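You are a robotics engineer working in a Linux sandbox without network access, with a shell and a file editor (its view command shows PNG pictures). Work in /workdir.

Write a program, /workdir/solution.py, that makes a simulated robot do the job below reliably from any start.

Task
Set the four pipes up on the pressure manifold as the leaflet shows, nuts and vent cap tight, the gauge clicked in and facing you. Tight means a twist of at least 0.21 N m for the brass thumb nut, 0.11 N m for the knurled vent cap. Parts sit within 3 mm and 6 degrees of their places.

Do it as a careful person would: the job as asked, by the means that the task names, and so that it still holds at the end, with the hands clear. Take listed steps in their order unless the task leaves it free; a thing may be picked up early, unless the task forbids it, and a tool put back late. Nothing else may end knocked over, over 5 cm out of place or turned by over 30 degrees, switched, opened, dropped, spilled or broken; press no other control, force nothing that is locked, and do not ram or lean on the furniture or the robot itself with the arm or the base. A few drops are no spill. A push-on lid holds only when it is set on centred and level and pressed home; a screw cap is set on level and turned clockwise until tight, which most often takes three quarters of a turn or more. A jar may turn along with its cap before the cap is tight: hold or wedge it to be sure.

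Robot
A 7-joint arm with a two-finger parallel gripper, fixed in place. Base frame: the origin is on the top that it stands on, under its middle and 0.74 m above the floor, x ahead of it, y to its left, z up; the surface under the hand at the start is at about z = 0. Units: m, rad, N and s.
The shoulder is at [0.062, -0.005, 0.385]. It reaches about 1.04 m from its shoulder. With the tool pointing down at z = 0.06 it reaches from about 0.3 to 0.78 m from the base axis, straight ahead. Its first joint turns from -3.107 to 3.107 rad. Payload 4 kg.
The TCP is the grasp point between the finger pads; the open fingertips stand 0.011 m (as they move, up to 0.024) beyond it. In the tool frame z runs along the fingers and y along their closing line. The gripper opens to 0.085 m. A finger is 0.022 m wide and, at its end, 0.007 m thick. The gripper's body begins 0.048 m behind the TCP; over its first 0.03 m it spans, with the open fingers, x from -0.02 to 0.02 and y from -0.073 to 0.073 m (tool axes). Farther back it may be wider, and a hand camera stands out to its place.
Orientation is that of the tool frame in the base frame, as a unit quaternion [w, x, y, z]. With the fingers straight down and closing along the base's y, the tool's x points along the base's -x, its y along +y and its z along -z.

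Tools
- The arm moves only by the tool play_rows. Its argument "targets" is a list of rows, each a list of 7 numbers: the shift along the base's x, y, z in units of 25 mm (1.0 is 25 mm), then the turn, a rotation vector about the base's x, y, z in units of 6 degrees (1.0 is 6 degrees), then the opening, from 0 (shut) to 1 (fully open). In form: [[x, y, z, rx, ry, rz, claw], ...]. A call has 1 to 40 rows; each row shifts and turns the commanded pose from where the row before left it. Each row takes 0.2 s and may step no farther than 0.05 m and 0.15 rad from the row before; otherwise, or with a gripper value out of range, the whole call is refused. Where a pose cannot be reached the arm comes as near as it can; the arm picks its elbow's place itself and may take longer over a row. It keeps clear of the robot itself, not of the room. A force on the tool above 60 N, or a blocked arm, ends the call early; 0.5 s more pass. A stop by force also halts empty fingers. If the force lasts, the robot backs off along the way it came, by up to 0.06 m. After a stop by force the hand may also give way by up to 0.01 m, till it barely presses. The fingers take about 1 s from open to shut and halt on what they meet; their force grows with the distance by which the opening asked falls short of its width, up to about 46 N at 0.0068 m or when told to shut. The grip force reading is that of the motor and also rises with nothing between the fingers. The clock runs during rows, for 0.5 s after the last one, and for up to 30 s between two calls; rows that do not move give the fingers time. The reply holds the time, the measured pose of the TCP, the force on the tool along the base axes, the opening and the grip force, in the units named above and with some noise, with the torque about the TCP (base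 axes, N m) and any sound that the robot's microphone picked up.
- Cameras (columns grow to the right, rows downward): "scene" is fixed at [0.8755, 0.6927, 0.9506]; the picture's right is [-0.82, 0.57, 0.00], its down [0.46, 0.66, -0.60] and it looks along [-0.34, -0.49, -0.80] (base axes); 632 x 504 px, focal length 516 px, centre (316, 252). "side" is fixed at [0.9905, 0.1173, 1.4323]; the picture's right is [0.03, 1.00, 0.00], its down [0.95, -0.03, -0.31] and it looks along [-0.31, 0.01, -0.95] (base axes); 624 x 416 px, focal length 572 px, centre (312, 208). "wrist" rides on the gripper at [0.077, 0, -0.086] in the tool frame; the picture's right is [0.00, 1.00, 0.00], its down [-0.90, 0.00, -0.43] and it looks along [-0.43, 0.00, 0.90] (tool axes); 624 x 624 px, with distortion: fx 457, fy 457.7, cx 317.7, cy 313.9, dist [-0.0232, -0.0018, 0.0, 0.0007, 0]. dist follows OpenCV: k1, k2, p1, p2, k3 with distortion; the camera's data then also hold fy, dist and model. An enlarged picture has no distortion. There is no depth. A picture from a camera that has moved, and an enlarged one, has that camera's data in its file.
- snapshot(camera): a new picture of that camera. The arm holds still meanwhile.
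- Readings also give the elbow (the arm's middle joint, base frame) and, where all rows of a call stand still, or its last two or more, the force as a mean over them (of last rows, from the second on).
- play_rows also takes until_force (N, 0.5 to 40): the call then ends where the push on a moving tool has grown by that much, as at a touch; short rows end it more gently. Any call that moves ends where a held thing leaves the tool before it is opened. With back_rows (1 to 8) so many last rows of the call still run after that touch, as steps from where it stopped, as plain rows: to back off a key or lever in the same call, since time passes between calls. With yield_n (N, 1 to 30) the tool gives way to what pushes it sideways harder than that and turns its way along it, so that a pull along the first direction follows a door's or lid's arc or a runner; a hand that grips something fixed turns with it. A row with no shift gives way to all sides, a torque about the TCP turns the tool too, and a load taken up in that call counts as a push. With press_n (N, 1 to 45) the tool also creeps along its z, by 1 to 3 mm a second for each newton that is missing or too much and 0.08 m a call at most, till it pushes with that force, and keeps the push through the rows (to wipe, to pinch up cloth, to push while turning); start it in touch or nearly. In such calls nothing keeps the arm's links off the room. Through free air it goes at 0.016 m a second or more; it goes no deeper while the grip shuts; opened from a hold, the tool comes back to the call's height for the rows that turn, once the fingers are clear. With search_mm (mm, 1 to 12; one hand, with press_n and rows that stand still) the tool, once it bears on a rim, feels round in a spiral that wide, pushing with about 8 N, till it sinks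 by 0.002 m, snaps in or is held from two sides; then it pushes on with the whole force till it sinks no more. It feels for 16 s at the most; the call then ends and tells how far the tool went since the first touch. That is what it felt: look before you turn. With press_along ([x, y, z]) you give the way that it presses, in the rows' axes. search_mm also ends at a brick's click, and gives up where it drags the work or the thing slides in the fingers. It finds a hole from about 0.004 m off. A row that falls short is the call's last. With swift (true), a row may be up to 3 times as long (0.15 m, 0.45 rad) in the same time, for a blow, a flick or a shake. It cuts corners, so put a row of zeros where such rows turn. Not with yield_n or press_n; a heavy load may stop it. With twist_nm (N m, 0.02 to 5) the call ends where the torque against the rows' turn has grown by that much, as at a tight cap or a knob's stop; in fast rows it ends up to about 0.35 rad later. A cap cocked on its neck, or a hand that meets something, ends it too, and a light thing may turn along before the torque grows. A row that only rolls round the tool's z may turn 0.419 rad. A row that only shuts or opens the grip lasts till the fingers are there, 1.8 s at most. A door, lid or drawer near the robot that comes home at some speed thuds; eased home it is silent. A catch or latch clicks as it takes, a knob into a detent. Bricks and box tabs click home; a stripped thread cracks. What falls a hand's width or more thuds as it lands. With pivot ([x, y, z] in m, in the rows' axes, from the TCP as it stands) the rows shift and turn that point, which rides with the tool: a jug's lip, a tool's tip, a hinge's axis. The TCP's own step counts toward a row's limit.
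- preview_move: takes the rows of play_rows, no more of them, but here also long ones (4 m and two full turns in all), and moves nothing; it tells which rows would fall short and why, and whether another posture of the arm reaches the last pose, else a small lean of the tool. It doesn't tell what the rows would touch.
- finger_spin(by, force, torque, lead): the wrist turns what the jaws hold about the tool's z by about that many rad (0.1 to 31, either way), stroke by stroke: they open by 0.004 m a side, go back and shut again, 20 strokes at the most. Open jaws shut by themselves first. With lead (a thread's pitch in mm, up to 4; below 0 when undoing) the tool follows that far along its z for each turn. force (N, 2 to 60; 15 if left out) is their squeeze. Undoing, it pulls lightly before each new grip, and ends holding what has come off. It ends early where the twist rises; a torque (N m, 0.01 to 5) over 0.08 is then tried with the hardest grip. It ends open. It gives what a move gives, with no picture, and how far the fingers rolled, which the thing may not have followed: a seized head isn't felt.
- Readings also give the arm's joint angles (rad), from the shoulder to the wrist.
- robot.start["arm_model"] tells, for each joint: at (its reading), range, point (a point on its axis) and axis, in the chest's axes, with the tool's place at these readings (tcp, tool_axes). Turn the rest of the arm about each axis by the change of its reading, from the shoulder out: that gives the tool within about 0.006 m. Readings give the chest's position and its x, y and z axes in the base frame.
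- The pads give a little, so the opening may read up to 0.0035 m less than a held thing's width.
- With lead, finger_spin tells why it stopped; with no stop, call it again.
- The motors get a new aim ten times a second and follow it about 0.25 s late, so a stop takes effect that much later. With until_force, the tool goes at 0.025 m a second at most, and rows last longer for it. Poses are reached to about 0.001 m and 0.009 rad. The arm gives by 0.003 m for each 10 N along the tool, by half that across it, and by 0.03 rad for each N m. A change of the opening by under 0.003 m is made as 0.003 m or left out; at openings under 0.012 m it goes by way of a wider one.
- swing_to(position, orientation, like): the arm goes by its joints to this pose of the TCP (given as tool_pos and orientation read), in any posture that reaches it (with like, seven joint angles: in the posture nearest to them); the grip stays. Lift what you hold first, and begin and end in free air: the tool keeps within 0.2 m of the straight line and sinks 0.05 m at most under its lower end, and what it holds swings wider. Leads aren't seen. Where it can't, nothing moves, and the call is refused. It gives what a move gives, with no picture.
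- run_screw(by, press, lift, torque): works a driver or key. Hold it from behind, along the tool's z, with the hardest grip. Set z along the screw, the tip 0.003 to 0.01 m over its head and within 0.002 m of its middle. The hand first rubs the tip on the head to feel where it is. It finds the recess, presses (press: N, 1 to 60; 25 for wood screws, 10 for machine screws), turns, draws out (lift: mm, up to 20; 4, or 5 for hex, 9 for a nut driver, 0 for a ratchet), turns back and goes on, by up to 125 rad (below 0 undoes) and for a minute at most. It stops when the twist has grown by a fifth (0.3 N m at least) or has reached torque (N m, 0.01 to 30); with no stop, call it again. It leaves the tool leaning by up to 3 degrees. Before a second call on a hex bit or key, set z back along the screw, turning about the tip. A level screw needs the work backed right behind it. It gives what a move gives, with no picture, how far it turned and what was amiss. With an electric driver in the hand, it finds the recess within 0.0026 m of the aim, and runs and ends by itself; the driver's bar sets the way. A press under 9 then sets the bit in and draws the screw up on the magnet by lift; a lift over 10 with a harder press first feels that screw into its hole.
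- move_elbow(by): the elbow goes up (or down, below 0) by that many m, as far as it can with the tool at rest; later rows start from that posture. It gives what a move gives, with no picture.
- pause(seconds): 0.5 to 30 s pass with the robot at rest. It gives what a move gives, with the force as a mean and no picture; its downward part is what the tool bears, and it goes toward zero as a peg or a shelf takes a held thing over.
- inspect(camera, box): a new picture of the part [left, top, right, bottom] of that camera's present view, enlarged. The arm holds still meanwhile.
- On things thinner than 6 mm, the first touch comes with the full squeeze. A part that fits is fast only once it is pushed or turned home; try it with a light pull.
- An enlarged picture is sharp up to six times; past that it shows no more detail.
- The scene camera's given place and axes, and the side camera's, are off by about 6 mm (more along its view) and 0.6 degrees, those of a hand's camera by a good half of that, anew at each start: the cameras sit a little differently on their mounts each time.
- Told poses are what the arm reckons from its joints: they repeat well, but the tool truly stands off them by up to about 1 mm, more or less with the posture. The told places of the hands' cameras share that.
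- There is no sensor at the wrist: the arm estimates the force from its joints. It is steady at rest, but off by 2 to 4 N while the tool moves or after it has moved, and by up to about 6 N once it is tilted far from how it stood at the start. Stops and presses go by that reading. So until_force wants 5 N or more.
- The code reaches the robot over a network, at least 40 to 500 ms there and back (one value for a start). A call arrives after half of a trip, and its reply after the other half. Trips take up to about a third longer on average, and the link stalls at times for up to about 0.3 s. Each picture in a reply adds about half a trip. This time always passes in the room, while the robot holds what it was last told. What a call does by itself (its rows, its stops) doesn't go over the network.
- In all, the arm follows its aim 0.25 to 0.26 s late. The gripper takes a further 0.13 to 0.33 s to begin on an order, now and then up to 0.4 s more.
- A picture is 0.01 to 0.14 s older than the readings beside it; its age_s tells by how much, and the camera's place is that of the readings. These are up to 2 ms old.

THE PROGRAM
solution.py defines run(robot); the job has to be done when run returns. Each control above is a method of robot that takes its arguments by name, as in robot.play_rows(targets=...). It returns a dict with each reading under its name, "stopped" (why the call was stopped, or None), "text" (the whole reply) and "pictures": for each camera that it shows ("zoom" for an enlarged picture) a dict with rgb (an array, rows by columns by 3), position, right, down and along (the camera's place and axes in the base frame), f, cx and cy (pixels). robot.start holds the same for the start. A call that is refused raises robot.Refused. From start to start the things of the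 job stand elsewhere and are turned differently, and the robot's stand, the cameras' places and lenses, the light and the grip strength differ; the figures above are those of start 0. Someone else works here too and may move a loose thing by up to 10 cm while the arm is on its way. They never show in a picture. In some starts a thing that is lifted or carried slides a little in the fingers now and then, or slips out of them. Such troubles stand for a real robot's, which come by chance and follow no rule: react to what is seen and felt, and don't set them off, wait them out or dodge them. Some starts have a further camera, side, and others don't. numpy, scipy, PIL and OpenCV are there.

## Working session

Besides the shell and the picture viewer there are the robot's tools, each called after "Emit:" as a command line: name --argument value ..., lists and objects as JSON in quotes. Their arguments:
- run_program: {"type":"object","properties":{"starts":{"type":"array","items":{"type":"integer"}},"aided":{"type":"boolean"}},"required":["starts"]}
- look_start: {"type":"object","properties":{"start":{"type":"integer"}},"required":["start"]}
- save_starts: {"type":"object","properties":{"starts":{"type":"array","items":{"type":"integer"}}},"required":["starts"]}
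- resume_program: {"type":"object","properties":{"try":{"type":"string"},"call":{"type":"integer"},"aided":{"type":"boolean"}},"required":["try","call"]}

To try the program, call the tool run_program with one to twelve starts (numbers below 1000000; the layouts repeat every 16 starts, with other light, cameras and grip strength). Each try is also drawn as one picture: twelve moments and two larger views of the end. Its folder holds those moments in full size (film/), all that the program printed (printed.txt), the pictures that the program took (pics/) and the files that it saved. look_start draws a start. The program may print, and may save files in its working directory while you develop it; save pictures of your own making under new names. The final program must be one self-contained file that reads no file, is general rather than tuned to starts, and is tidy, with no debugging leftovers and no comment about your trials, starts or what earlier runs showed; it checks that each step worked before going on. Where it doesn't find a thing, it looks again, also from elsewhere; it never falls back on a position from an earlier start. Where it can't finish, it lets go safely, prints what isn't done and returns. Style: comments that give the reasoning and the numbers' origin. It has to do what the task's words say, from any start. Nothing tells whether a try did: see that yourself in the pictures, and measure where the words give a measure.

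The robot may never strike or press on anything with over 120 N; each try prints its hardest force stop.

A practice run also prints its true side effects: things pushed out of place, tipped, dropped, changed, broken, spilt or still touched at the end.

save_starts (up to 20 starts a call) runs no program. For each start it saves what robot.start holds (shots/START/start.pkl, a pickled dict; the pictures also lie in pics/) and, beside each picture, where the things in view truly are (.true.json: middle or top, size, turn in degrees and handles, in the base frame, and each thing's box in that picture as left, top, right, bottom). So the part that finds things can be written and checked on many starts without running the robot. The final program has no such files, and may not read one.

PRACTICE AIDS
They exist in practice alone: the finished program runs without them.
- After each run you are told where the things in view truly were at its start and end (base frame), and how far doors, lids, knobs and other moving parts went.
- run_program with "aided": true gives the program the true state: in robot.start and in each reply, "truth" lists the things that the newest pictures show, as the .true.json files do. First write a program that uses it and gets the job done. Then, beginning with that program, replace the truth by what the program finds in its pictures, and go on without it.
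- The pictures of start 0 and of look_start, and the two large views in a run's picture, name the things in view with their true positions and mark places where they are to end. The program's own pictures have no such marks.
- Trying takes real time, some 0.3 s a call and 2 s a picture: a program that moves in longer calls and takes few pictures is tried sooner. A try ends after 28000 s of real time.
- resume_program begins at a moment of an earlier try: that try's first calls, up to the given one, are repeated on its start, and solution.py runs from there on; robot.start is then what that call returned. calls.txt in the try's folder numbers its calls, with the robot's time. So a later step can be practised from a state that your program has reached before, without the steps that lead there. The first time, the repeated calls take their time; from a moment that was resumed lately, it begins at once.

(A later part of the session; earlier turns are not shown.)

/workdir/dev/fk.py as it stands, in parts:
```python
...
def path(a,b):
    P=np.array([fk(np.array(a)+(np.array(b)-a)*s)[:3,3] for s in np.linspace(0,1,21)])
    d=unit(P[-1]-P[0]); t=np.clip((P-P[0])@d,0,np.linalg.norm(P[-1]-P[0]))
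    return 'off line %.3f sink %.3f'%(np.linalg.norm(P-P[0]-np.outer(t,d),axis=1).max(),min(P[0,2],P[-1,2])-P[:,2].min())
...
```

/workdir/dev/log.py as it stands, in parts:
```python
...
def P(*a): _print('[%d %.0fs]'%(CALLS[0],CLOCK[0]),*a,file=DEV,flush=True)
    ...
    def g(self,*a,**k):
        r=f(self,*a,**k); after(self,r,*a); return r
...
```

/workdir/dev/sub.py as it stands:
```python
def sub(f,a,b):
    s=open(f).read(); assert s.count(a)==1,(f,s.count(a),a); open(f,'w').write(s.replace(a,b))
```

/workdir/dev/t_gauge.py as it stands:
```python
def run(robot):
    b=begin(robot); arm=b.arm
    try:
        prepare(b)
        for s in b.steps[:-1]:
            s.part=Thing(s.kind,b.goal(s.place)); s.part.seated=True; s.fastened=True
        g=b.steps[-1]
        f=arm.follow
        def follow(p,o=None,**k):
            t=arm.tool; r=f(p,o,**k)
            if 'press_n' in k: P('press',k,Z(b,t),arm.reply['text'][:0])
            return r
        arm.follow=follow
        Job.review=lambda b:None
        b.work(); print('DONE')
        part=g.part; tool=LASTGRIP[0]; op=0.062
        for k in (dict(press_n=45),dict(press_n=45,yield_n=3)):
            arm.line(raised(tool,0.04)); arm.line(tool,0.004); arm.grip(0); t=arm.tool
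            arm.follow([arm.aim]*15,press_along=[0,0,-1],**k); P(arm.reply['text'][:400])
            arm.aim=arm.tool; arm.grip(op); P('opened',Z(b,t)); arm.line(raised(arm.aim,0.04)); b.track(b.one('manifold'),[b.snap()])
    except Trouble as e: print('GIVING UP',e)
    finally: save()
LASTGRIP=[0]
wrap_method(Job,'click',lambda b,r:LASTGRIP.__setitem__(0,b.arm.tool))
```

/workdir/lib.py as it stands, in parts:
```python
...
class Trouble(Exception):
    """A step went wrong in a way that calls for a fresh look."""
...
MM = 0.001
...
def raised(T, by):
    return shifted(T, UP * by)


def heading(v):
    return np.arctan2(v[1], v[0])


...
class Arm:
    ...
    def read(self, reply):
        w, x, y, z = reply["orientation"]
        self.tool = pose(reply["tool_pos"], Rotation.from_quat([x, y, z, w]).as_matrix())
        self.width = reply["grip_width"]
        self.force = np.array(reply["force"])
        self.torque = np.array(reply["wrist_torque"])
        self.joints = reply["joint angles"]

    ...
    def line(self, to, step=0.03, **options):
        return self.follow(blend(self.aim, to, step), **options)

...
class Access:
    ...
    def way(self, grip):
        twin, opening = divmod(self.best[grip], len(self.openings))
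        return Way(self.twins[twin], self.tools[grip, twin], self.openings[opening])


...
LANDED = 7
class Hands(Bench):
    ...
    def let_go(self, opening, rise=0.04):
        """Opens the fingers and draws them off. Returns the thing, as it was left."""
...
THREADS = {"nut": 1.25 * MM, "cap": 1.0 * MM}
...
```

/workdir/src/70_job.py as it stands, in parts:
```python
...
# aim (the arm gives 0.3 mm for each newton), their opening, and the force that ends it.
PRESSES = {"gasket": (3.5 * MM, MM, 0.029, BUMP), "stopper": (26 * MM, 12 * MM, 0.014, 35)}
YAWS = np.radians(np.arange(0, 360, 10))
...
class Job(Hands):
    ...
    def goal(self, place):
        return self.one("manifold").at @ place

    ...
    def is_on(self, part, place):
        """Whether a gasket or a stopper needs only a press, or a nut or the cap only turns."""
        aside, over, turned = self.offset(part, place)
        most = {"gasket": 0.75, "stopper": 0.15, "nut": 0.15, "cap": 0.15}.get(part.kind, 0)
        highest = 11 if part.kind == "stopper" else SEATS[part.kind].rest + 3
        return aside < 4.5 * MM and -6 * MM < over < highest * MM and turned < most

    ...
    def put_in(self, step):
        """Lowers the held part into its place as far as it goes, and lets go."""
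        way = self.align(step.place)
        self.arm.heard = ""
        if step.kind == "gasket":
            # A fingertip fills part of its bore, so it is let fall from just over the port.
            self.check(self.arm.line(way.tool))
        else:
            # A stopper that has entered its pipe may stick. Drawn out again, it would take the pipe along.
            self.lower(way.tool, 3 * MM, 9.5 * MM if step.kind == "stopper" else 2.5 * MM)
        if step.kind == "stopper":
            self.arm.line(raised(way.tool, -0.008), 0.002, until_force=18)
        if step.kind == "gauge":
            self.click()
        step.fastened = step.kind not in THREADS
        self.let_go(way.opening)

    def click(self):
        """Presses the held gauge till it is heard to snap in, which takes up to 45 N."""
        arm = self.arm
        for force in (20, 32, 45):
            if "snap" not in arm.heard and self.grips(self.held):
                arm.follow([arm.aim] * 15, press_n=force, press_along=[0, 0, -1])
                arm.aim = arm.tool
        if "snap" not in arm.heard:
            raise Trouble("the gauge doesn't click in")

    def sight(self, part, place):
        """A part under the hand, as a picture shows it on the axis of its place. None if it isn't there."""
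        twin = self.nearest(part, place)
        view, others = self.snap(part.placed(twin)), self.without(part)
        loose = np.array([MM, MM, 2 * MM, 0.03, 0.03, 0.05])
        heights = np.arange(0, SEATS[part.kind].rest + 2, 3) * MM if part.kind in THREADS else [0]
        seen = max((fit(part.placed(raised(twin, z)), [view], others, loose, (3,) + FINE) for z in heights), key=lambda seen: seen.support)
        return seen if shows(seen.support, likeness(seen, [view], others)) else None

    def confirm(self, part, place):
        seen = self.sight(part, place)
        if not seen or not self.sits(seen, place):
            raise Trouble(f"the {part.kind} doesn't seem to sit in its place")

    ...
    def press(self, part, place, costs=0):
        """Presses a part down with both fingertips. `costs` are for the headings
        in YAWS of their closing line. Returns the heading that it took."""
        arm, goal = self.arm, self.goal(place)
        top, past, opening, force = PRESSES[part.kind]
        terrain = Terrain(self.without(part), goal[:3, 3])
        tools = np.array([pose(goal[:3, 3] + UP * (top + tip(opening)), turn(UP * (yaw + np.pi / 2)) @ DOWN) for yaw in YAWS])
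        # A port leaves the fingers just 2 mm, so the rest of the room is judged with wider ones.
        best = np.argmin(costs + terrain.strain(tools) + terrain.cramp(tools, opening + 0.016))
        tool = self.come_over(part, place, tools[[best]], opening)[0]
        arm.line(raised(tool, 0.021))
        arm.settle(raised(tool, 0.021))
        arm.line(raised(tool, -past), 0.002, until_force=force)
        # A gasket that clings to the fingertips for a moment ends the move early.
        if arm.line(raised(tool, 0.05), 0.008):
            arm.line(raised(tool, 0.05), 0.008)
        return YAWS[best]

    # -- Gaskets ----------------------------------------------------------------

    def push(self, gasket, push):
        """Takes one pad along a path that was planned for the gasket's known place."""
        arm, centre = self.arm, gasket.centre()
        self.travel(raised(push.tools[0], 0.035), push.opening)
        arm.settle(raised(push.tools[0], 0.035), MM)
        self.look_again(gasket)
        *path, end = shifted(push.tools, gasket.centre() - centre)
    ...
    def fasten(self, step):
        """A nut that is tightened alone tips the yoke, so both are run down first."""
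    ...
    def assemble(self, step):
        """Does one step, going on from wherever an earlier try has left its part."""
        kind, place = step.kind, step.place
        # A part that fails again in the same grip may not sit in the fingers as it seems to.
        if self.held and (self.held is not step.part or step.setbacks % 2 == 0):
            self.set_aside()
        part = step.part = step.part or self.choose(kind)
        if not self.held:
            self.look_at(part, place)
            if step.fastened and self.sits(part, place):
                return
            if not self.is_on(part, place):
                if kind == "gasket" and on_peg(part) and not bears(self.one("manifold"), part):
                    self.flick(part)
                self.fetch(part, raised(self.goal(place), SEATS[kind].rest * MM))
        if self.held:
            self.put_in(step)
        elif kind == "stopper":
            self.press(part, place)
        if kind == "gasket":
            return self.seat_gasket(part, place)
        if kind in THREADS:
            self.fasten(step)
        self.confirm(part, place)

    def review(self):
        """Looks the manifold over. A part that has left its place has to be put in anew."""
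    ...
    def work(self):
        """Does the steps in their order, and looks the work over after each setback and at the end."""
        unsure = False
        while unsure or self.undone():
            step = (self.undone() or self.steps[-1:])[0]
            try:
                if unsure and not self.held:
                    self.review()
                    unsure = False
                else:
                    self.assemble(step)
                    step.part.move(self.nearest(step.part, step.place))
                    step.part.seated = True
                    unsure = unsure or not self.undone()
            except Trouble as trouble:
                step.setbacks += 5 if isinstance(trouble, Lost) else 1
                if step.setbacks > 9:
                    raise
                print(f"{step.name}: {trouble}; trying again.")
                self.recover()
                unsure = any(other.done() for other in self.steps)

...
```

```bash
cd /workdir; python - <<'E'
import sys; sys.path.insert(0,'dev')
from sub import sub
sub('src/70_job.py','''        if step.kind == "stopper":
            self.arm.line(raised(way.tool, -0.008), 0.002, until_force=18)
        if step.kind == "gauge":
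            self.click()
        step.fastened = step.kind not in THREADS
        self.let_go(way.opening)
''','''        if step.kind in ("stopper", "gauge"):
            self.arm.line(raised(way.tool, -0.008), 0.002, until_force=18)
        step.fastened = "snap" in self.arm.heard if step.kind == "gauge" else step.kind not in THREADS
        self.let_go(way.opening)
''')
s=open('src/70_job.py').read(); a=s.index('    def click(self):'); b=s.index('    def sight(')
s=s[:a]+s[b:]
open('src/70_job.py','w').write(s)
sub('src/70_job.py','''        arm.line(raised(tool, -past), 0.002, until_force=force)
        # A gasket''','''        touched = arm.line(raised(tool, -past), 0.002, until_force=force)
        if touched and part.kind == "gauge":
            self.bear_down()
        # A gasket''')
sub('src/70_job.py','''    # -- Gaskets ---''','''    def bear_down(self):
        """Pushes harder and harder, till a snap is heard. A push fit takes up to 45 N. Since the
        force may read high, the last push goes on to the arm's own stop at 60 N."""
        arm = self.arm
        for force in (25, 35, 45):
            if "snap" not in arm.heard:
                arm.follow([arm.aim] * 15, press_n=force, press_along=[0, 0, -1])
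                arm.aim = arm.tool
        if "snap" not in arm.heard:
            arm.line(raised(arm.aim, -0.04), MM)

    def click(self, step):
        """The gauge slides in the fingers from 30 N on, so it is pressed home from above, with the fingertips astride its case."""
        self.arm.heard = ""
        self.press(step.part, step.place, 20 * np.sin(YAWS - heading(self.goal(step.place)[:3, 0])) ** 2)
        step.fastened = "snap" in self.arm.heard
        if not step.fastened:
            raise Trouble("the gauge doesn't click in")

    # -- Gaskets ---''')
sub('src/70_job.py','''"stopper": (26 * MM, 12 * MM, 0.014, 35)}''','''"stopper": (26 * MM, 12 * MM, 0.014, 35),
           "gauge": (71 * MM, 8 * MM, 0.014, LANDED)}''')
sub('src/70_job.py','''            self.fasten(step)
        self.confirm''','''            self.fasten(step)
        if not step.fastened:
            self.click(step)
        self.confirm''')
sub('src/70_job.py','''        """Whether a gasket or a stopper needs only a press, or a nut or the cap only turns."""''','''        """Whether a gasket, a stopper or the gauge needs only a press, or a nut or the cap only turns."""''')
sub('src/70_job.py','''"cap": 0.15}.get''','''"cap": 0.15, "gauge": 0.07}.get''')
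sub('src/70_job.py','''            self.arm.line(raised(way.tool, -0.008), 0.002, until_force=18)''','''            self.arm.line(raised(way.tool, -0.008), 0.002, until_force=18)''')
s=open('dev/t_gauge.py').read()
a=s.index("        part=g.part"); b=s.index("    except Trouble")
s=s[:a]+'''        b.arm.heard=''; arm.call0=arm.call
        try: b.click(g)
        except Trouble as e: P(e)
        b.confirm(g.part,g.place)
'''+s[b:s.index('LASTGRIP=[0]')]
open('dev/t_gauge.py','w').write(s)
E
python build.py dev/t_gauge.py; sed -n '/^class Terrain/,/^def /p' src/45_room.py; python dev/see2.py 4 400 045_55:166 045_55:171 045_55:173 045_55:200
```

```text
class Terrain:
    """A height map of the things round a place, or without one a coarse map of
    the whole table. The hand comes and goes straight up and down, so a pose
    that is over the map has a free way too."""

    MARGINS = np.array([20, 12, 8, 6, 4, 3, 2, 1, 0]) * MM

    def __init__(self, things, centre=None):
        half, self.step = (1.1, 4 * MM) if centre is None else (0.36, MM)
        centre = np.zeros(2) if centre is None else centre[:2]
        self.things, self.size = things, int(2 * half / self.step)
        self.low = np.round((centre - half) / self.step) * self.step
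        heights = np.zeros(self.size ** 2, np.float32)
        for thing in things:
            if np.abs(thing.centre()[:2] - centre).max() < half + thing.radius:
                xy, top, _ = thing.columns(self.step)
                np.maximum.at(heights, self.cells(xy), top)
        self.heights = heights.reshape(self.size, self.size)
        self.heights[[0, -1]] = self.heights[:, [0, -1]] = 0
        self.maps = {}

    def cells(self, points):
        cells = np.clip(np.round((points[..., :2] - self.low) / self.step).astype(int), 0, self.size - 1)
        return cells[..., 0] * self.size + cells[..., 1]

    def under(self, points, margin=0.0):
        """The greatest height within a margin of each point."""
        if margin not in self.maps:
            self.maps[margin] = widened(self.heights, margin / self.step).ravel()
        return self.maps[margin][self.cells(points)]

    def room(self, tools, opening):
        """The widest margin that the hand keeps at each tool pose; below 0 where it touches."""
        points = hand_points(round(opening, 3))
        # The fingertips' places are known best, so they may pass closest over things.
        sag = 0.7 * MM + 4 * MM * ramp(tip(opening) - points[:, 2], 0.01, 0.045)
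        room = np.full(len(tools), self.MARGINS[0])
        for first in range(0, len(tools), 50):
            some = tools[first:first + 50]
            world = (points @ some[:, :3, :3].transpose(0, 2, 1) + some[:, None, :3, 3] - np.outer(sag, UP)).reshape(-1, 3)
            which = first + np.repeat(np.arange(len(some)), len(points))
            for margin, less in zip(self.MARGINS, np.r_[self.MARGINS[1:], -MM]):
                low = world[:, 2] < self.under(world, margin)
                which, world = which[low], world[low]
                room[which] = less
        return room

    def cramp(self, tools, opening):
        """A cost for having little room."""
        room = self.room(tools, opening)
        return np.where(room < 0, np.inf, np.interp(room / MM, (0, 2, 4, 8, 20), (1.5, 0.6, 0.3, 0.1, 0)))

    def table(self):
        return self if self.step > MM else Terrain(self.things)

    def strain(self, tools):
        """A cost for the arm's posture; without end where its limbs, 0.1 m thick, would touch something."""
        wrist, elbow, cost = posture(tools)
        limbs = np.concatenate([np.linspace(end, elbow, 7) for end in (wrist, SHOULDER + 0 * wrist)])
        return np.where((limbs[..., 2] - 0.065 > self.table.under(limbs, 0.05)).all(axis=0), cost, np.inf)

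    def shortfall(self, tool, points, floor):
        """How far the tool has to rise for the points to pass well over everything, and over `floor`."""
        world = apply(tool, points)
        return (np.maximum(self.under(world, 0.02) + 0.025, floor) - world[:, 2]).max()
```

View /workdir/dbg/a.png

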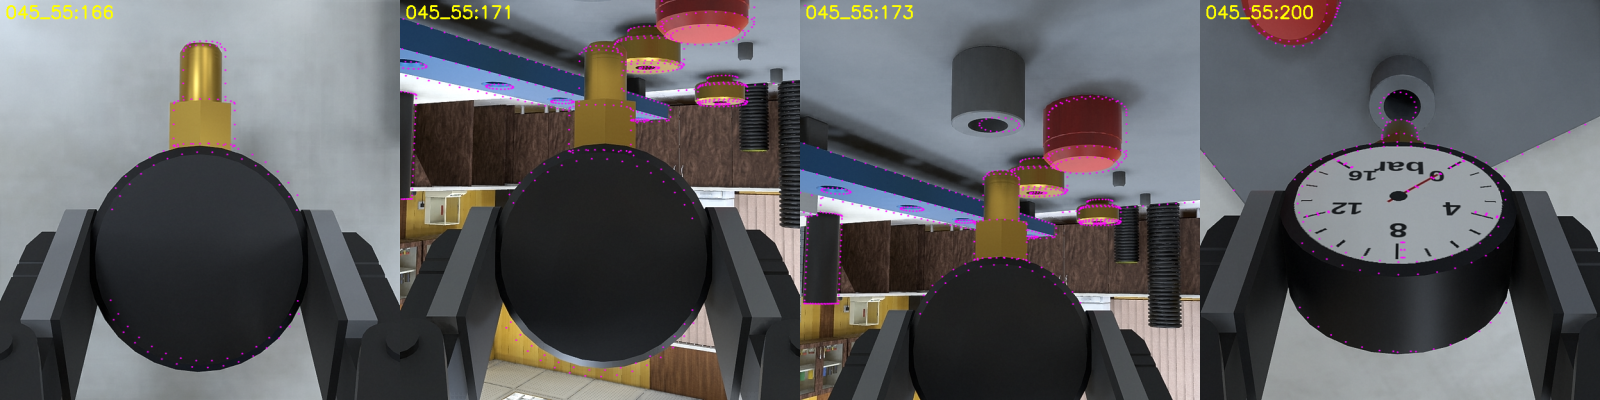

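Emit:
run_program --starts '[50,55,62,64]' --aided true

```text
start 50: the program ran to its end; ended at 319 s after 215 calls; force stops 1, the hardest at 61 N; side effects: none; picture: runs/046_start50/film.png
truly, at the start (base frame, m): pressure manifold middle [0.523, 0.17, 0.077], turned 135.0 degrees; flat gasket middle [0.771, 0.085, 0.022], turned 135.0 degrees; blue test pipe middle [0.848, 0.053, 0.053], turned -16.0 degrees; brass stopper middle [0.722, 0.203, 0.02], turned 117.0 degrees; flat gasket middle [0.721, 0.036, 0.022], turned 135.0 degrees; green test pipe middle [0.947, -0.126, 0.045], turned 154.0 degrees; brass stopper middle [0.774, -0.017, 0.028], turned 135.0 degrees; flat gasket middle [0.672, -0.014, 0.022], turned 135.0 degrees; black test pipe middle [0.646, 0.265, 0.045], turned -41.0 degrees; brass stopper middle [0.747, -0.081, 0.028], turned 48.0 degrees; flat gasket middle [0.622, -0.063, 0.022], turned 135.0 degrees; yellow test pipe middle [0.752, -0.254, 0.045], turned 140.0 degrees; brass stopper middle [0.85, -0.226, 0.02], turned -167.0 degrees; clamp yoke middle [0.347, 0.359, 0.025], turned -135.0 degrees; brass thumb nut middle [0.514, 0.324, 0.008], turned -20.0 degrees; brass thumb nut middle [0.297, 0.446, 0.017], turned -171.0 degrees
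truly, at the end (base frame, m): pressure manifold middle [0.523, 0.17, 0.077], turned 135.0 degrees; flat gasket middle [0.771, 0.085, 0.022], turned 135.0 degrees; blue test pipe middle [0.848, 0.053, 0.053], turned -16.0 degrees; brass stopper middle [0.722, 0.203, 0.02], turned 117.0 degrees; flat gasket middle [0.721, 0.036, 0.022], turned 135.0 degrees; green test pipe middle [0.947, -0.126, 0.045], turned 154.0 degrees; brass stopper middle [0.774, -0.017, 0.028], turned 135.0 degrees; flat gasket middle [0.672, -0.014, 0.022], turned 135.0 degrees; black test pipe middle [0.646, 0.265, 0.045], turned -41.0 degrees; brass stopper middle [0.747, -0.081, 0.028], turned 48.0 degrees; flat gasket middle [0.622, -0.063, 0.022], turned 135.0 degrees; yellow test pipe middle [0.752, -0.254, 0.045], turned 140.0 degrees; brass stopper middle [0.85, -0.226, 0.02], turned -167.0 degrees; clamp yoke middle [0.347, 0.359, 0.025], turned -135.0 degrees; brass thumb nut middle [0.514, 0.324, 0.008], turned -20.0 degrees; brass thumb nut middle [0.297, 0.446, 0.017], turned -172.0 degrees
[201] DONE

start 55: the program ran to its end; ended at 362 s after 240 calls; force stops 1, the hardest at 61 N; side effects: none; picture: runs/046_start55/film.png
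truly, at the start (base frame, m): pressure manifold middle [0.49, 0.05, 0.077], turned 90.0 degrees; flat gasket middle [0.605, -0.185, 0.022], turned 90.0 degrees; blue test pipe middle [0.674, -0.368, 0.045], turned -54.0 degrees; brass stopper middle [0.501, -0.405, 0.019], turned 178.0 degrees; flat gasket middle [0.535, -0.185, 0.022], turned 90.0 degrees; green test pipe middle [0.509, -0.12, 0.045], turned -107.0 degrees; brass stopper middle [0.535, -0.26, 0.028], turned 90.0 degrees; flat gasket middle [0.465, -0.185, 0.022], turned 90.0 degrees; black test pipe middle [0.642, 0.085, 0.045], turned 120.0 degrees; brass stopper middle [0.463, -0.276, 0.028], turned 169.0 degrees; flat gasket middle [0.395, -0.185, 0.022], turned 90.0 degrees; yellow test pipe middle [0.619, -0.069, 0.045], turned -89.0 degrees; brass stopper middle [0.445, -0.449, 0.02], turned -108.0 degrees; clamp yoke middle [0.528, 0.302, 0.025], turned -176.0 degrees; brass thumb nut middle [0.633, 0.369, 0.016], turned -137.0 degrees; brass thumb nut middle [0.521, 0.364, 0.016], turned -117.0 degrees
truly, at the end (base frame, m): pressure manifold middle [0.49, 0.05, 0.077], turned 90.0 degrees; flat gasket middle [0.605, -0.185, 0.022], turned 90.0 degrees; blue test pipe middle [0.674, -0.368, 0.045], turned -54.0 degrees; brass stopper middle [0.501, -0.405, 0.019], turned 178.0 degrees; flat gasket middle [0.535, -0.185, 0.022], turned 90.0 degrees; green test pipe middle [0.509, -0.12, 0.045], turned -107.0 degrees; brass stopper middle [0.535, -0.26, 0.028], turned 90.0 degrees; flat gasket middle [0.465, -0.185, 0.022], turned 90.0 degrees; black test pipe middle [0.642, 0.085, 0.045], turned 120.0 degrees; brass stopper middle [0.463, -0.276, 0.028], turned 169.0 degrees; flat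 gasket middle [0.395, -0.185, 0.022], turned 90.0 degrees; yellow test pipe middle [0.619, -0.069, 0.045], turned -89.0 degrees; brass stopper middle [0.445, -0.449, 0.02], turned -108.0 degrees; clamp yoke middle [0.526, 0.3, 0.025], turned -178.0 degrees; brass thumb nut middle [0.634, 0.364, 0.016], turned -139.0 degrees; brass thumb nut middle [0.522, 0.363, 0.016], turned -119.0 degrees
[224] DONE

start 62: the program ran to its end; ended at 302 s after 206 calls; force stops 1, the hardest at 61 N; side effects: none; picture: runs/046_start62/film.png
truly, at the start (base frame, m): pressure manifold middle [0.543, -0.219, 0.077], turned -139.0 degrees; flat gasket middle [0.438, -0.417, 0.022], turned 45.0 degrees; blue test pipe middle [0.121, -0.304, 0.045], turned -179.0 degrees; brass stopper middle [0.215, -0.566, 0.02], turned -73.0 degrees; flat gasket middle [0.389, -0.368, 0.022], turned 45.0 degrees; green test pipe middle [0.239, -0.335, 0.053], turned 156.0 degrees; brass stopper middle [0.322, -0.445, 0.028], turned -108.0 degrees; flat gasket middle [0.339, -0.318, 0.022], turned 45.0 degrees; black test pipe middle [0.095, -0.417, 0.045], turned 147.0 degrees; brass stopper middle [0.286, -0.371, 0.028], turned 45.0 degrees; flat gasket middle [0.29, -0.269, 0.022], turned 45.0 degrees; yellow test pipe middle [0.159, -0.519, 0.045], turned 146.0 degrees; brass stopper middle [0.37, -0.578, 0.02], turned -170.0 degrees; clamp yoke middle [0.68, -0.05, 0.025], turned 136.0 degrees; brass thumb nut middle [0.864, 0.025, 0.011], turned 144.0 degrees; brass thumb nut middle [0.734, -0.021, 0.016], turned 69.0 degrees
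truly, at the end (base frame, m): pressure manifold middle [0.543, -0.219, 0.077], turned -139.0 degrees; flat gasket middle [0.438, -0.417, 0.022], turned 45.0 degrees; blue test pipe middle [0.121, -0.304, 0.045], turned -179.0 degrees; brass stopper middle [0.215, -0.566, 0.02], turned -73.0 degrees; flat gasket middle [0.389, -0.368, 0.022], turned 45.0 degrees; green test pipe middle [0.239, -0.335, 0.053], turned 156.0 degrees; brass stopper middle [0.322, -0.445, 0.028], turned -108.0 degrees; flat gasket middle [0.339, -0.318, 0.022], turned 45.0 degrees; black test pipe middle [0.095, -0.417, 0.045], turned 147.0 degrees; brass stopper middle [0.286, -0.371, 0.028], turned 45.0 degrees; flat gasket middle [0.29, -0.269, 0.022], turned 45.0 degrees; yellow test pipe middle [0.159, -0.519, 0.045], turned 146.0 degrees; brass stopper middle [0.37, -0.578, 0.02], turned -170.0 degrees; clamp yoke middle [0.68, -0.051, 0.025], turned 137.0 degrees; brass thumb nut middle [0.864, 0.024, 0.011], turned 146.0 degrees; brass thumb nut middle [0.733, -0.022, 0.016], turned 70.0 degrees
[188] DONE

start 64: the program ran to its end; ended at 368 s after 245 calls; force stops 1, the hardest at 61 N; side effects: none; picture: runs/046_start64/film.png
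truly, at the start (base frame, m): pressure manifold middle [0.507, 0.24, 0.077], turned 90.0 degrees; flat gasket middle [0.605, 0.015, 0.022], turned 90.0 degrees; blue test pipe middle [0.41, -0.096, 0.053], turned 16.0 degrees; brass stopper middle [0.648, -0.236, 0.02], turned 160.0 degrees; flat gasket middle [0.535, 0.015, 0.022], turned 90.0 degrees; green test pipe middle [0.429, -0.226, 0.045], turned 55.0 degrees; brass stopper middle [0.535, -0.06, 0.028], turned 90.0 degrees; flat gasket middle [0.465, 0.015, 0.022], turned 90.0 degrees; black test pipe middle [0.514, -0.256, 0.045], turned 76.0 degrees; brass stopper middle [0.473, -0.11, 0.028], turned 39.0 degrees; flat gasket middle [0.395, 0.015, 0.022], turned 90.0 degrees; yellow test pipe middle [0.289, -0.096, 0.015], turned 92.0 degrees; brass stopper middle [0.616, 0.118, 0.02], turned -135.0 degrees; clamp yoke middle [0.526, 0.494, 0.025], turned -178.0 degrees; brass thumb nut middle [0.534, 0.412, 0.008], turned -18.0 degrees; brass thumb nut middle [0.53, 0.545, 0.016], turned -176.0 degrees
truly, at the end (base frame, m): pressure manifold middle [0.507, 0.24, 0.077], turned 90.0 degrees; flat gasket middle [0.605, 0.015, 0.022], turned 90.0 degrees; blue test pipe middle [0.41, -0.096, 0.053], turned 16.0 degrees; brass stopper middle [0.648, -0.236, 0.02], turned 160.0 degrees; flat gasket middle [0.535, 0.015, 0.022], turned 90.0 degrees; green test pipe middle [0.429, -0.226, 0.045], turned 55.0 degrees; brass stopper middle [0.535, -0.06, 0.028], turned 90.0 degrees; flat gasket middle [0.465, 0.015, 0.022], turned 90.0 degrees; black test pipe middle [0.514, -0.256, 0.045], turned 76.0 degrees; brass stopper middle [0.473, -0.11, 0.028], turned 39.0 degrees; flat gasket middle [0.395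, 0.015, 0.022], turned 90.0 degrees; yellow test pipe middle [0.289, -0.096, 0.015], turned 92.0 degrees; brass stopper middle [0.616, 0.118, 0.02], turned -135.0 degrees; clamp yoke middle [0.52, 0.496, 0.025], turned -178.0 degrees; brass thumb nut middle [0.534, 0.412, 0.008], turned -18.0 degrees; brass thumb nut middle [0.524, 0.547, 0.016], turned -176.0 degrees
[227] DONE
```

```bash
cd /workdir; for s in 50 55 62 64; do echo "=== $s"; awk '/== survey/{f=1} f' runs/046_start$s/dev.txt | sed "s/, 'press_along': \[0, 0, -1\]//" | grep -v "track manifold" | cut -c1-150; done
```

```text
=== 50
[121 166s] == survey (real 190 cpu 42 rss 335)
[130 177s] examined gauge [321.3, 581.7, 16.0] tilt 84.3 
[130 177s]   plan gauge lean 30 gap 7.0 > lean 60 station [208.0, 357.0, 12.0] tilt 0
[141 200s]   in hand gauge w 48.0 moved [0.1, -0.1, 0.3] [-0.0, 0.3, 0.1] sup 0.73
[145 211s]   in hand gauge w 48.0 moved [0.7, -0.7, -0.0] [0.0, 0.4, -0.0] sup 0.72
[164 234s] examined gauge [209.4, 356.1, 48.1] tilt 0.3 
[164 234s]   plan gauge lean 0 gap 7.0 > lean 0 goal
[178 254s]   in hand gauge w 48.0 moved [-0.3, 0.5, 0.1] [0.9, 0.1, 0.0] sup 0.88
[182 264s]   in hand gauge w 48.0 moved [-0.6, -0.6, -0.4] [0.1, 0.0, -0.0] sup 0.88
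[198 287s]   STOP row 14: force F [-1.3, 1.9, 0.0]
[199 291s]   SOUND [('heard', 'snap')]
[199 291s] press {'press_n': 25} dz -1.7 dxy [2.2, 0.2] F [-9.1, -1.0, 25.6] T [-0.22, 0.15, 0.01] w 14.8 
[201 293s]   confirm gauge aside 0.4 over 0.7 turned 0.4 sup 0.83 
[201 293s] == gauge (real 370 cpu 50 rss 335)
[201 293s] >> DONE
[209 304s]   STOP row 15: force F [-0.5, -0.7, 1.3]
[210 307s] press {'press_n': 25} dz -0.4 dxy [0.4, -0.3] F [-10.1, -3.1, 24.6] T [0.07, 0.28, 0.1] w 14.8 
[211 311s] press {'press_n': 35} dz 0.1 dxy [0.2, 0.3] F [-13.4, -3.6, 33.9] T [0.06, 0.2, 0.16] w 12.4 
[212 315s] press {'press_n': 45} dz 0.0 dxy [0.0, 0.0] F [-17.6, -4.9, 44.1] T [0.09, 0.31, 0.15] w 12.4 
[213 317s]   STOP row 8: the force on the tool passed its limit at 61 N (the readings are from after the sto F [-2.4, -1.7, 4.3]
[214 319s] the gauge doesn't click in
[215 319s]   confirm gauge aside 0.5 over 0.4 turned 0.5 sup 0.86 
=== 55
[114 149s] == survey (real 189 cpu 44 rss 337)
[124 159s] examined gauge [595.5, 189.0, 11.0] tilt 90.0 
[124 159s]   plan gauge lean 0 gap 7.0 > lean 0 station [608.0, 164.0, 10.0] tilt 90
[137 181s]   in hand gauge w 48.0 moved [-0.2, -0.0, -0.4] [0.2, 0.3, -0.3] sup 0.80
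[142 191s]   in hand gauge w 48.0 moved [-0.3, 0.2, 0.3] [0.1, 0.0, 0.1] sup 0.73
[156 207s] examined gauge [608.7, 200.3, 11.1] tilt 90.0 
[156 207s]   plan gauge lean 30 gap 7.0 > lean 60 station [422.0, 393.0, 12.0] tilt 0
[171 232s]   in hand gauge w 48.0 moved [0.1, -0.6, 0.4] [-0.2, 0.4, 0.2] sup 0.78
[176 247s]   in hand gauge w 48.0 moved [0.5, 0.7, 0.3] [0.0, 0.0, -0.0] sup 0.75
[178 247s]   track yoke tray [-1.0, -1.2] -0.16 sup 0.68
[180 250s]   STOP row 6: force F [-1.5, -0.6, -0.9]
[181 268s] press {'press_n': 10, 'search_mm': 4} dz -12.6 dxy [-0.6, 0.2] F [0.2, -4.1, 7.8] T [0.0, -0.1, 0.22] w 48.0 
[193 284s]   track yoke tray [1.2, 0.7] -1.61 sup 0.91
[193 284s] examined gauge [422.2, 393.2, 48.8] tilt 0.2 
[193 284s]   plan gauge lean 0 gap 7.0 > lean 0 goal
[203 297s]   in hand gauge w 48.0 moved [0.3, -0.5, -0.6] [-0.4, -0.1, -0.2] sup 0.91
[207 307s]   in hand gauge w 48.0 moved [0.2, 0.0, 0.3] [-0.0, -0.1, -0.0] sup 0.92
[211 312s]   STOP row 10: force F [2.1, 1.1, 2.0]
[220 325s]   STOP row 15: force F [-0.1, 0.5, 2.2]
[221 329s] press {'press_n': 25} dz -0.8 dxy [1.0, -0.1] F [-4.5, 0.8, 25.0] T [-0.08, 0.34, 0.0] w 14.0 
[222 332s]   SOUND [('heard', 'snap')]
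[222 332s] press {'press_n': 35} dz -1.1 dxy [-0.1, -0.1] F [-8.3, 0.7, 35.4] T [0.05, 0.39, 0.08] w 14.4 
[224 334s]   confirm gauge aside 0.7 over 0.6 turned 0.2 sup 0.86 
[224 334s] == gauge (real 465 cpu 56 rss 337)
[224 334s] >> DONE
[234 347s]   STOP row 15: force F [0.4, 2.5, 1.9]
[235 350s] press {'press_n': 25} dz -0.7 dxy [0.3, -0.1] F [-6.7, 1.8, 25.0] T [-0.24, 0.35, 0.2] w 14.0 
[236 354s] press {'press_n': 35} dz -0.1 dxy [0.0, -0.2] F [-10.0, 1.8, 35.3] T [-0.21, 0.44, 0.2] w 14.4 
[237 358s] press {'press_n': 45} dz -0.1 dxy [0.0, -0.1] F [-13.0, 2.0, 45.5] T [-0.16, 0.55, 0.21] w 14.9 
[238 360s]   STOP row 8: the force on the tool passed its limit at 61 N (the readings are from after the sto F [-1.4, 2.4, 6.8]
[239 362s] the gauge doesn't click in
[240 362s]   confirm gauge aside 0.4 over 0.8 turned 0.3 sup 0.88 
=== 62
[112 147s] == survey (real 169 cpu 43 rss 335)
[120 156s] examined gauge [802.7, 92.3, 14.6] tilt 79.4 
[120 156s]   plan gauge lean 20 gap 7.0 > lean 60 station [675.0, 88.0, 12.0] tilt 0
[131 178s]   in hand gauge w 49.1 moved [0.2, 0.2, 1.3] [-0.8, 0.1, 0.6] sup 0.79
[135 189s]   in hand gauge w 49.1 moved [-0.4, -0.4, -0.3] [-0.1, 1.4, -0.3] sup 0.64
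[143 198s]   STOP row 6: force F [-2.0, 0.2, 2.8]
[144 204s]   STOP row 3: it sank and bears again, or is held from two sides F [-3.1, -0.3, 2.4]
[144 204s] press {'press_n': 10, 'search_mm': 4} dz -14.3 dxy [-3.7, -1.1] F [-3.1, -0.3, 2.4] T [0.27, -0.23, 0.26] w 48.7 
[154 216s]   track yoke tray [-1.0, -0.7] 0.53 sup 0.76
[154 216s] examined gauge [672.8, 84.9, 48.1] tilt 0.4 
[154 216s]   plan gauge lean 0 gap 7.0 > lean 0 goal
[164 232s]   in hand gauge w 48.1 moved [0.1, 0.2, -0.1] [0.7, -0.1, -0.0] sup 0.79
[169 244s]   in hand gauge w 48.1 moved [1.7, -0.3, 0.1] [0.1, 0.2, -0.0] sup 0.87
[185 266s]   STOP row 15: force F [1.1, -1.6, 2.2]
[186 270s]   SOUND [('heard', 'snap')]
[186 270s] press {'press_n': 25} dz -1.6 dxy [1.1, 0.2] F [-4.2, 1.0, 25.5] T [0.38, 0.45, 0.26] w 14.7 
[188 272s]   confirm gauge aside 0.1 over -0.2 turned 0.2 sup 0.75 
[188 272s] == gauge (real 358 cpu 51 rss 335)
[188 272s] >> DONE
[200 286s]   STOP row 15: force F [-0.4, 1.4, 2.7]
[201 290s] press {'press_n': 25} dz -0.4 dxy [0.4, 0.0] F [-7.9, 3.7, 26.2] T [-0.06, 0.14, 0.27] w 14.7 
[202 294s] press {'press_n': 35} dz 0.2 dxy [0.3, -0.6] F [-11.3, 2.8, 34.4] T [0.06, 0.21, 0.32] w 12.4 
[203 298s] press {'press_n': 45} dz 0.0 dxy [0.1, 0.0] F [-15.1, 3.7, 44.9] T [0.08, 0.37, 0.32] w 12.4 
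[204 300s]   STOP row 9: the force on the tool passed its limit at 61 N (the readings are from after the sto F [-2.6, 0.4, 6.7]
[205 302s] the gauge doesn't click in
[206 302s]   confirm gauge aside 0.1 over -0.2 turned 0.3 sup 0.78 
=== 64
[112 151s] == survey (real 190 cpu 46 rss 337)
[120 160s] examined gauge [395.8, 603.0, 18.3] tilt 90.1 
[120 160s]   plan gauge lean 15 gap 7.0 > lean 15 station [384.0, 188.0, 10.0] tilt 90
[134 183s]   in hand gauge w 48.1 moved [0.7, 0.0, 0.9] [0.2, 0.1, -1.0] sup 0.61
[139 196s]   in hand gauge w 48.1 moved [-0.0, 0.8, -0.8] [-0.1, 0.2, -0.1] sup 0.63
[157 217s] examined gauge [383.1, 223.1, 10.3] tilt 90.1 
[157 217s]   plan gauge lean 45 gap 7.0 > lean 45 station [424.0, 586.0, 12.0] tilt 0
[171 245s]   in hand gauge w 48.1 moved [-0.6, 0.7, 0.6] [0.0, 0.2, -0.0] sup 0.80
[176 257s]   in hand gauge w 47.5 moved [1.9, -1.2, -3.1] [4.4, -3.2, -4.2] sup 0.59
[180 261s]   STOP row 5: force F [0.1, -1.0, 0.7]
[181 267s]   TRUTH new place clamp yoke [520.0, 496.0, 25.0] tilt 0
[181 267s]   TRUTH new place brass thumb nut [524.0, 547.0, 16.0] tilt 0
[181 267s]   STOP row 3: it sank and bears again, or is held from two sides F [0.7, -1.5, 0.5]
[181 267s] press {'press_n': 10, 'search_mm': 4} dz -14.1 dxy [-6.8, -1.3] F [0.7, -1.5, 0.5] T [0.24, 0.16, 0.1] w 47.5 
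[191 280s]   track yoke tray [-6.7, 3.5] -0.08 sup 0.67
[191 280s] examined gauge [416.9, 587.5, 48.0] tilt 0.2 
[191 280s]   plan gauge lean 0 gap 7.0 > lean 0 goal
[203 296s]   in hand gauge w 47.5 moved [-0.3, 0.4, -0.9] [0.2, -0.2, 0.0] sup 0.88
[207 307s]   in hand gauge w 47.5 moved [-0.7, -1.2, -0.5] [3.6, 0.4, 0.0] sup 0.85
[212 315s]   STOP row 10: force F [1.7, 0.1, 1.6]
[224 331s]   STOP row 14: force F [0.0, 0.1, 1.9]
[225 335s]   SOUND [('heard', 'snap')]
[225 335s] press {'press_n': 25} dz -1.7 dxy [0.6, -0.1] F [-6.0, -0.6, 24.5] T [-0.1, 0.32, 0.0] w 14.4 
[227 337s]   confirm gauge aside 0.2 over 0.3 turned 0.3 sup 0.85 
[227 337s] == gauge (real 440 cpu 58 rss 337)
[227 337s] >> DONE
[239 352s]   STOP row 14: force F [0.3, 0.9, 1.8]
[240 356s] press {'press_n': 25} dz -0.8 dxy [0.1, 0.4] F [-7.3, -0.2, 26.2] T [-0.27, 0.29, 0.05] w 14.8 
[241 360s] press {'press_n': 35} dz 0.1 dxy [0.3, -0.3] F [-11.8, -3.1, 36.4] T [-0.2, 0.37, 0.02] w 12.8 
[242 363s] press {'press_n': 45} dz -0.1 dxy [0.0, 0.0] F [-14.4, -4.0, 44.2] T [-0.21, 0.43, 0.02] w 12.8 
[243 365s]   STOP row 8: the force on the tool passed its limit at 61 N (the readings are from after the sto F [-1.4, -0.3, 5.5]
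[244 367s] the gauge doesn't click in
[245 367s]   confirm gauge aside 0.2 over 0.2 turned 0.4 sup 0.86 
```

```bash
cd /workdir; for k in "sight nut" "sight cap"; do echo $k; grep -h "$k" runs/04[14]*/dev.txt | grep -o "sup 0\.[0-9]" | sort | uniq -c | tr '\n' ' '; echo; done; for k in stopper yoke pipe nut cap; do echo confirm $k; grep -h "confirm.*$k " runs/04[14]*/dev.txt | grep -o "sup 0\.[0-9]" | sort | uniq -c | tr '\n' ' '; echo; done; grep -h ">>" runs/044*/dev.txt | sed 's/^\[[^]]*\] >> //; s/^[^:]*: //; s/row [0-9]*/row N/' | cut -c1-80 | sort | uniq -c | sort -rn; grep -h TRUE runs/044*/dev.txt | cut -c35-400 | sed 's/gas //g; s/sto //g'; cat src/67_thread.py
```

```text
sight nut
      2 sup 0.7     186 sup 0.8      10 sup 0.9 
sight cap
      8 sup 0.6      39 sup 0.7       7 sup 0.8 
confirm stopper
      2 sup 0.6       1 sup 0.7      55 sup 0.8      22 sup 0.9 
confirm yoke
      2 sup 0.6      18 sup 0.7 
confirm pipe
      1 sup 0.6       2 sup 0.7      80 sup 0.8       3 sup 0.9 
confirm nut
      1 sup 0.1       8 sup 0.2       1 sup 0.4       1 sup 0.5       8 sup 0.6      16 sup 0.7       2 sup 0.8 
confirm cap
      2 sup 0.6      13 sup 0.7       3 sup 0.8 
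     18 the nut isn't on its thread; trying again.
     10 DONE
      9 the arm stopped: stopped in row N: the held thing left the tool; the commanded p
      5 there is no room to grip the gauge; trying again.
      5 the gauge doesn't click in; trying again.
      3 the stopper is no longer where it was; trying again.
      3 the gasket is no longer where it was; trying again.
      2 the gauge needs a new grip; trying again.
      2 the gauge met something on its way down; trying again.
      2 GIVING UP the nut isn't on its thread
      1 the arm doesn't reach; trying again.
1.0/1.5/0 1.4/1.5/0 0.8/1.5/0 0.2/1.5/0 blu 0.0/1.0/0 gre 0.5/1.0/0 bla 1.0/1.0/0 yel 0.1/1.0/0 0.0/0.5/0 1.4/0.5/0 1.0/0.5/0 0.2/0.5/0 yok 1.0/0.9/0 nut 0.8/1.0/0 nut 0.7/1.0/0
0.8/1.5/0 0.6/1.5/0 0.8/1.5/0 0.9/1.5/0 blu 0.8/1.0/0 gre 1.3/1.0/0 bla 0.8/1.0/0 yel 1.1/1.0/0 0.8/0.5/0 1.3/0.5/0 0.8/0.5/0 1.1/0.5/0 yok 0.7/0.9/0 nut 0.5/1.0/0 nut 0.5/1.0/0
0.6/1.5/0 1.2/1.5/0 1.2/1.5/0 1.0/1.5/0 blu 0.6/1.0/0 gre 0.2/1.0/0 bla 0.8/1.0/0 yel 0.4/1.0/180 1.7/0.5/0 0.8/0.5/0 0.8/0.5/0 0.4/0.5/0 yok 0.1/1.0/0 nut 0.6/1.0/0 nut 0.4/1.0/0
0.5/1.5/0 0.7/1.5/0 0.4/1.5/0 0.6/1.5/0 blu 1.3/1.0/0 gre 0.8/1.0/0 bla 1.2/1.0/0 yel 0.7/1.0/0 1.2/0.5/0 0.7/0.5/0 1.1/0.5/0 0.6/0.5/0 yok 1.3/0.9/0 nut 1.0/1.0/0 nut 0.2/1.0/0
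0.4/1.5/0 0.6/1.5/0 0.5/1.5/0 0.6/1.5/0 blu 0.7/1.0/0 gre 0.7/1.0/0 bla 0.5/1.0/0 yel 0.8/1.0/0 1.4/0.5/0 0.7/0.5/0 1.2/0.5/0 0.6/0.5/0 yok 0.8/0.9/0 nut 0.5/1.0/0 nut 0.2/1.0/0
0.1/1.5/0 0.0/1.5/0 0.0/1.5/0 0.1/1.5/0 blu 0.1/1.0/0 gre 0.0/1.0/0 bla 0.0/1.0/0 yel 0.1/1.0/0 1.3/0.5/0 1.0/0.5/0 1.0/0.5/0 0.1/0.5/0 yok 1.0/0.9/0 nut 0.2/1.0/0 nut 0.2/1.0/0
0.8/1.5/0 0.6/1.5/0 0.7/1.5/0 0.5/1.5/0 blu 0.4/1.0/0 gre 0.8/1.0/0 bla 0.7/1.0/0 yel 0.7/1.0/0 0.4/0.5/0 0.7/0.5/0 0.7/0.5/0 0.5/0.5/0 yok 0.5/1.0/0 nut 0.5/1.0/0 nut 1.0/1.0/0
1.1/1.5/0 0.8/1.5/0 0.2/1.5/0 0.9/1.5/0 blu 0.9/1.0/0 gre 0.2/1.0/0 bla 0.9/1.0/0 yel 0.3/1.0/0 0.8/0.5/0 0.2/0.5/0 0.2/0.5/0 1.1/0.5/0 yok 1.0/1.0/0 nut 1.1/1.0/0 nut 0.3/1.0/0
0.5/1.5/0 0.8/1.5/0 0.7/1.5/0 0.6/1.5/0 blu 0.9/1.0/0 gre 0.7/1.0/0 bla 0.7/1.0/0 yel 0.6/1.0/0 1.0/0.5/0 0.7/0.5/0 0.7/0.5/0 0.9/0.5/0 yok 0.6/1.0/0 nut 0.6/1.0/0 nut 0.6/1.0/0
1.0/1.5/0 0.3/1.5/0 1.1/1.5/0 0.5/1.5/0 blu 1.0/1.0/0 gre 0.3/1.0/0 bla 0.3/1.0/0 yel 0.4/1.0/180 1.0/0.5/0 1.1/0.5/0 0.3/0.5/0 0.5/0.5/0 yok 0.2/0.9/0 nut 1.2/1.0/0 nut 0.8/1.0/0
# ---------------------------------------------------------------------------
# Threads
# ---------------------------------------------------------------------------

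# For each kind its pitch, which is the way down in one turn.
THREADS = {"nut": 1.25 * MM, "cap": 1.0 * MM}
# The twists (N m) that end a stroke, round by round. The task asks for 0.21 and 0.11, and the arm's
# estimate is off by up to 0.1 in an upright turn and 0.25 in a leaning one. Weak fingers
# slip before they reach the first figure; the later ones then test what that has left.
TWISTS = (0.35, 0.35, 0.3, 0.27, 0.25, 0.25)
# The turn in one row. A stop comes a row late, so more would strain a thread that is tight.
STROKE_STEP = np.radians(4)


def stroke(part, others, opening):
    """Tool poses that turn a part clockwise, as far as there is room. Under the yoke's end the hand has to lean."""
    terrain, found = Terrain(others, part.centre()), []
    twins = np.array([part.at @ flat_pose(0, 0, 0, -yaw) for yaw in np.arange(0, 2 * np.pi - 1e-6, STROKE_STEP)])
    for grip, cost in zip(*grips_of(part.kind)):
        lean = np.arccos(np.clip(-grip[2, 2], -1, 1))
        if lean < 0.6:
            tools = twins @ grip
            costs = terrain.strain(tools) + posture(raised(tools, 0.13))[2] + terrain.cramp(raised(tools, -MM), opening)
            for rows in (61, 51, 41, 33, 27, 21, 17, 13, 9):
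                worst = ndimage.maximum_filter1d(costs, rows, mode="wrap", origin=-(rows // 2))
                found.append((worst.min() + cost + lean + 25 / rows, np.roll(tools, -worst.argmin(), axis=0)[:rows]))
    cost, tools = min(found, key=lambda each: each[0])
    if not np.isfinite(cost):
        raise Trouble(f"there is no room to turn the {part.kind}")
    return tools
```

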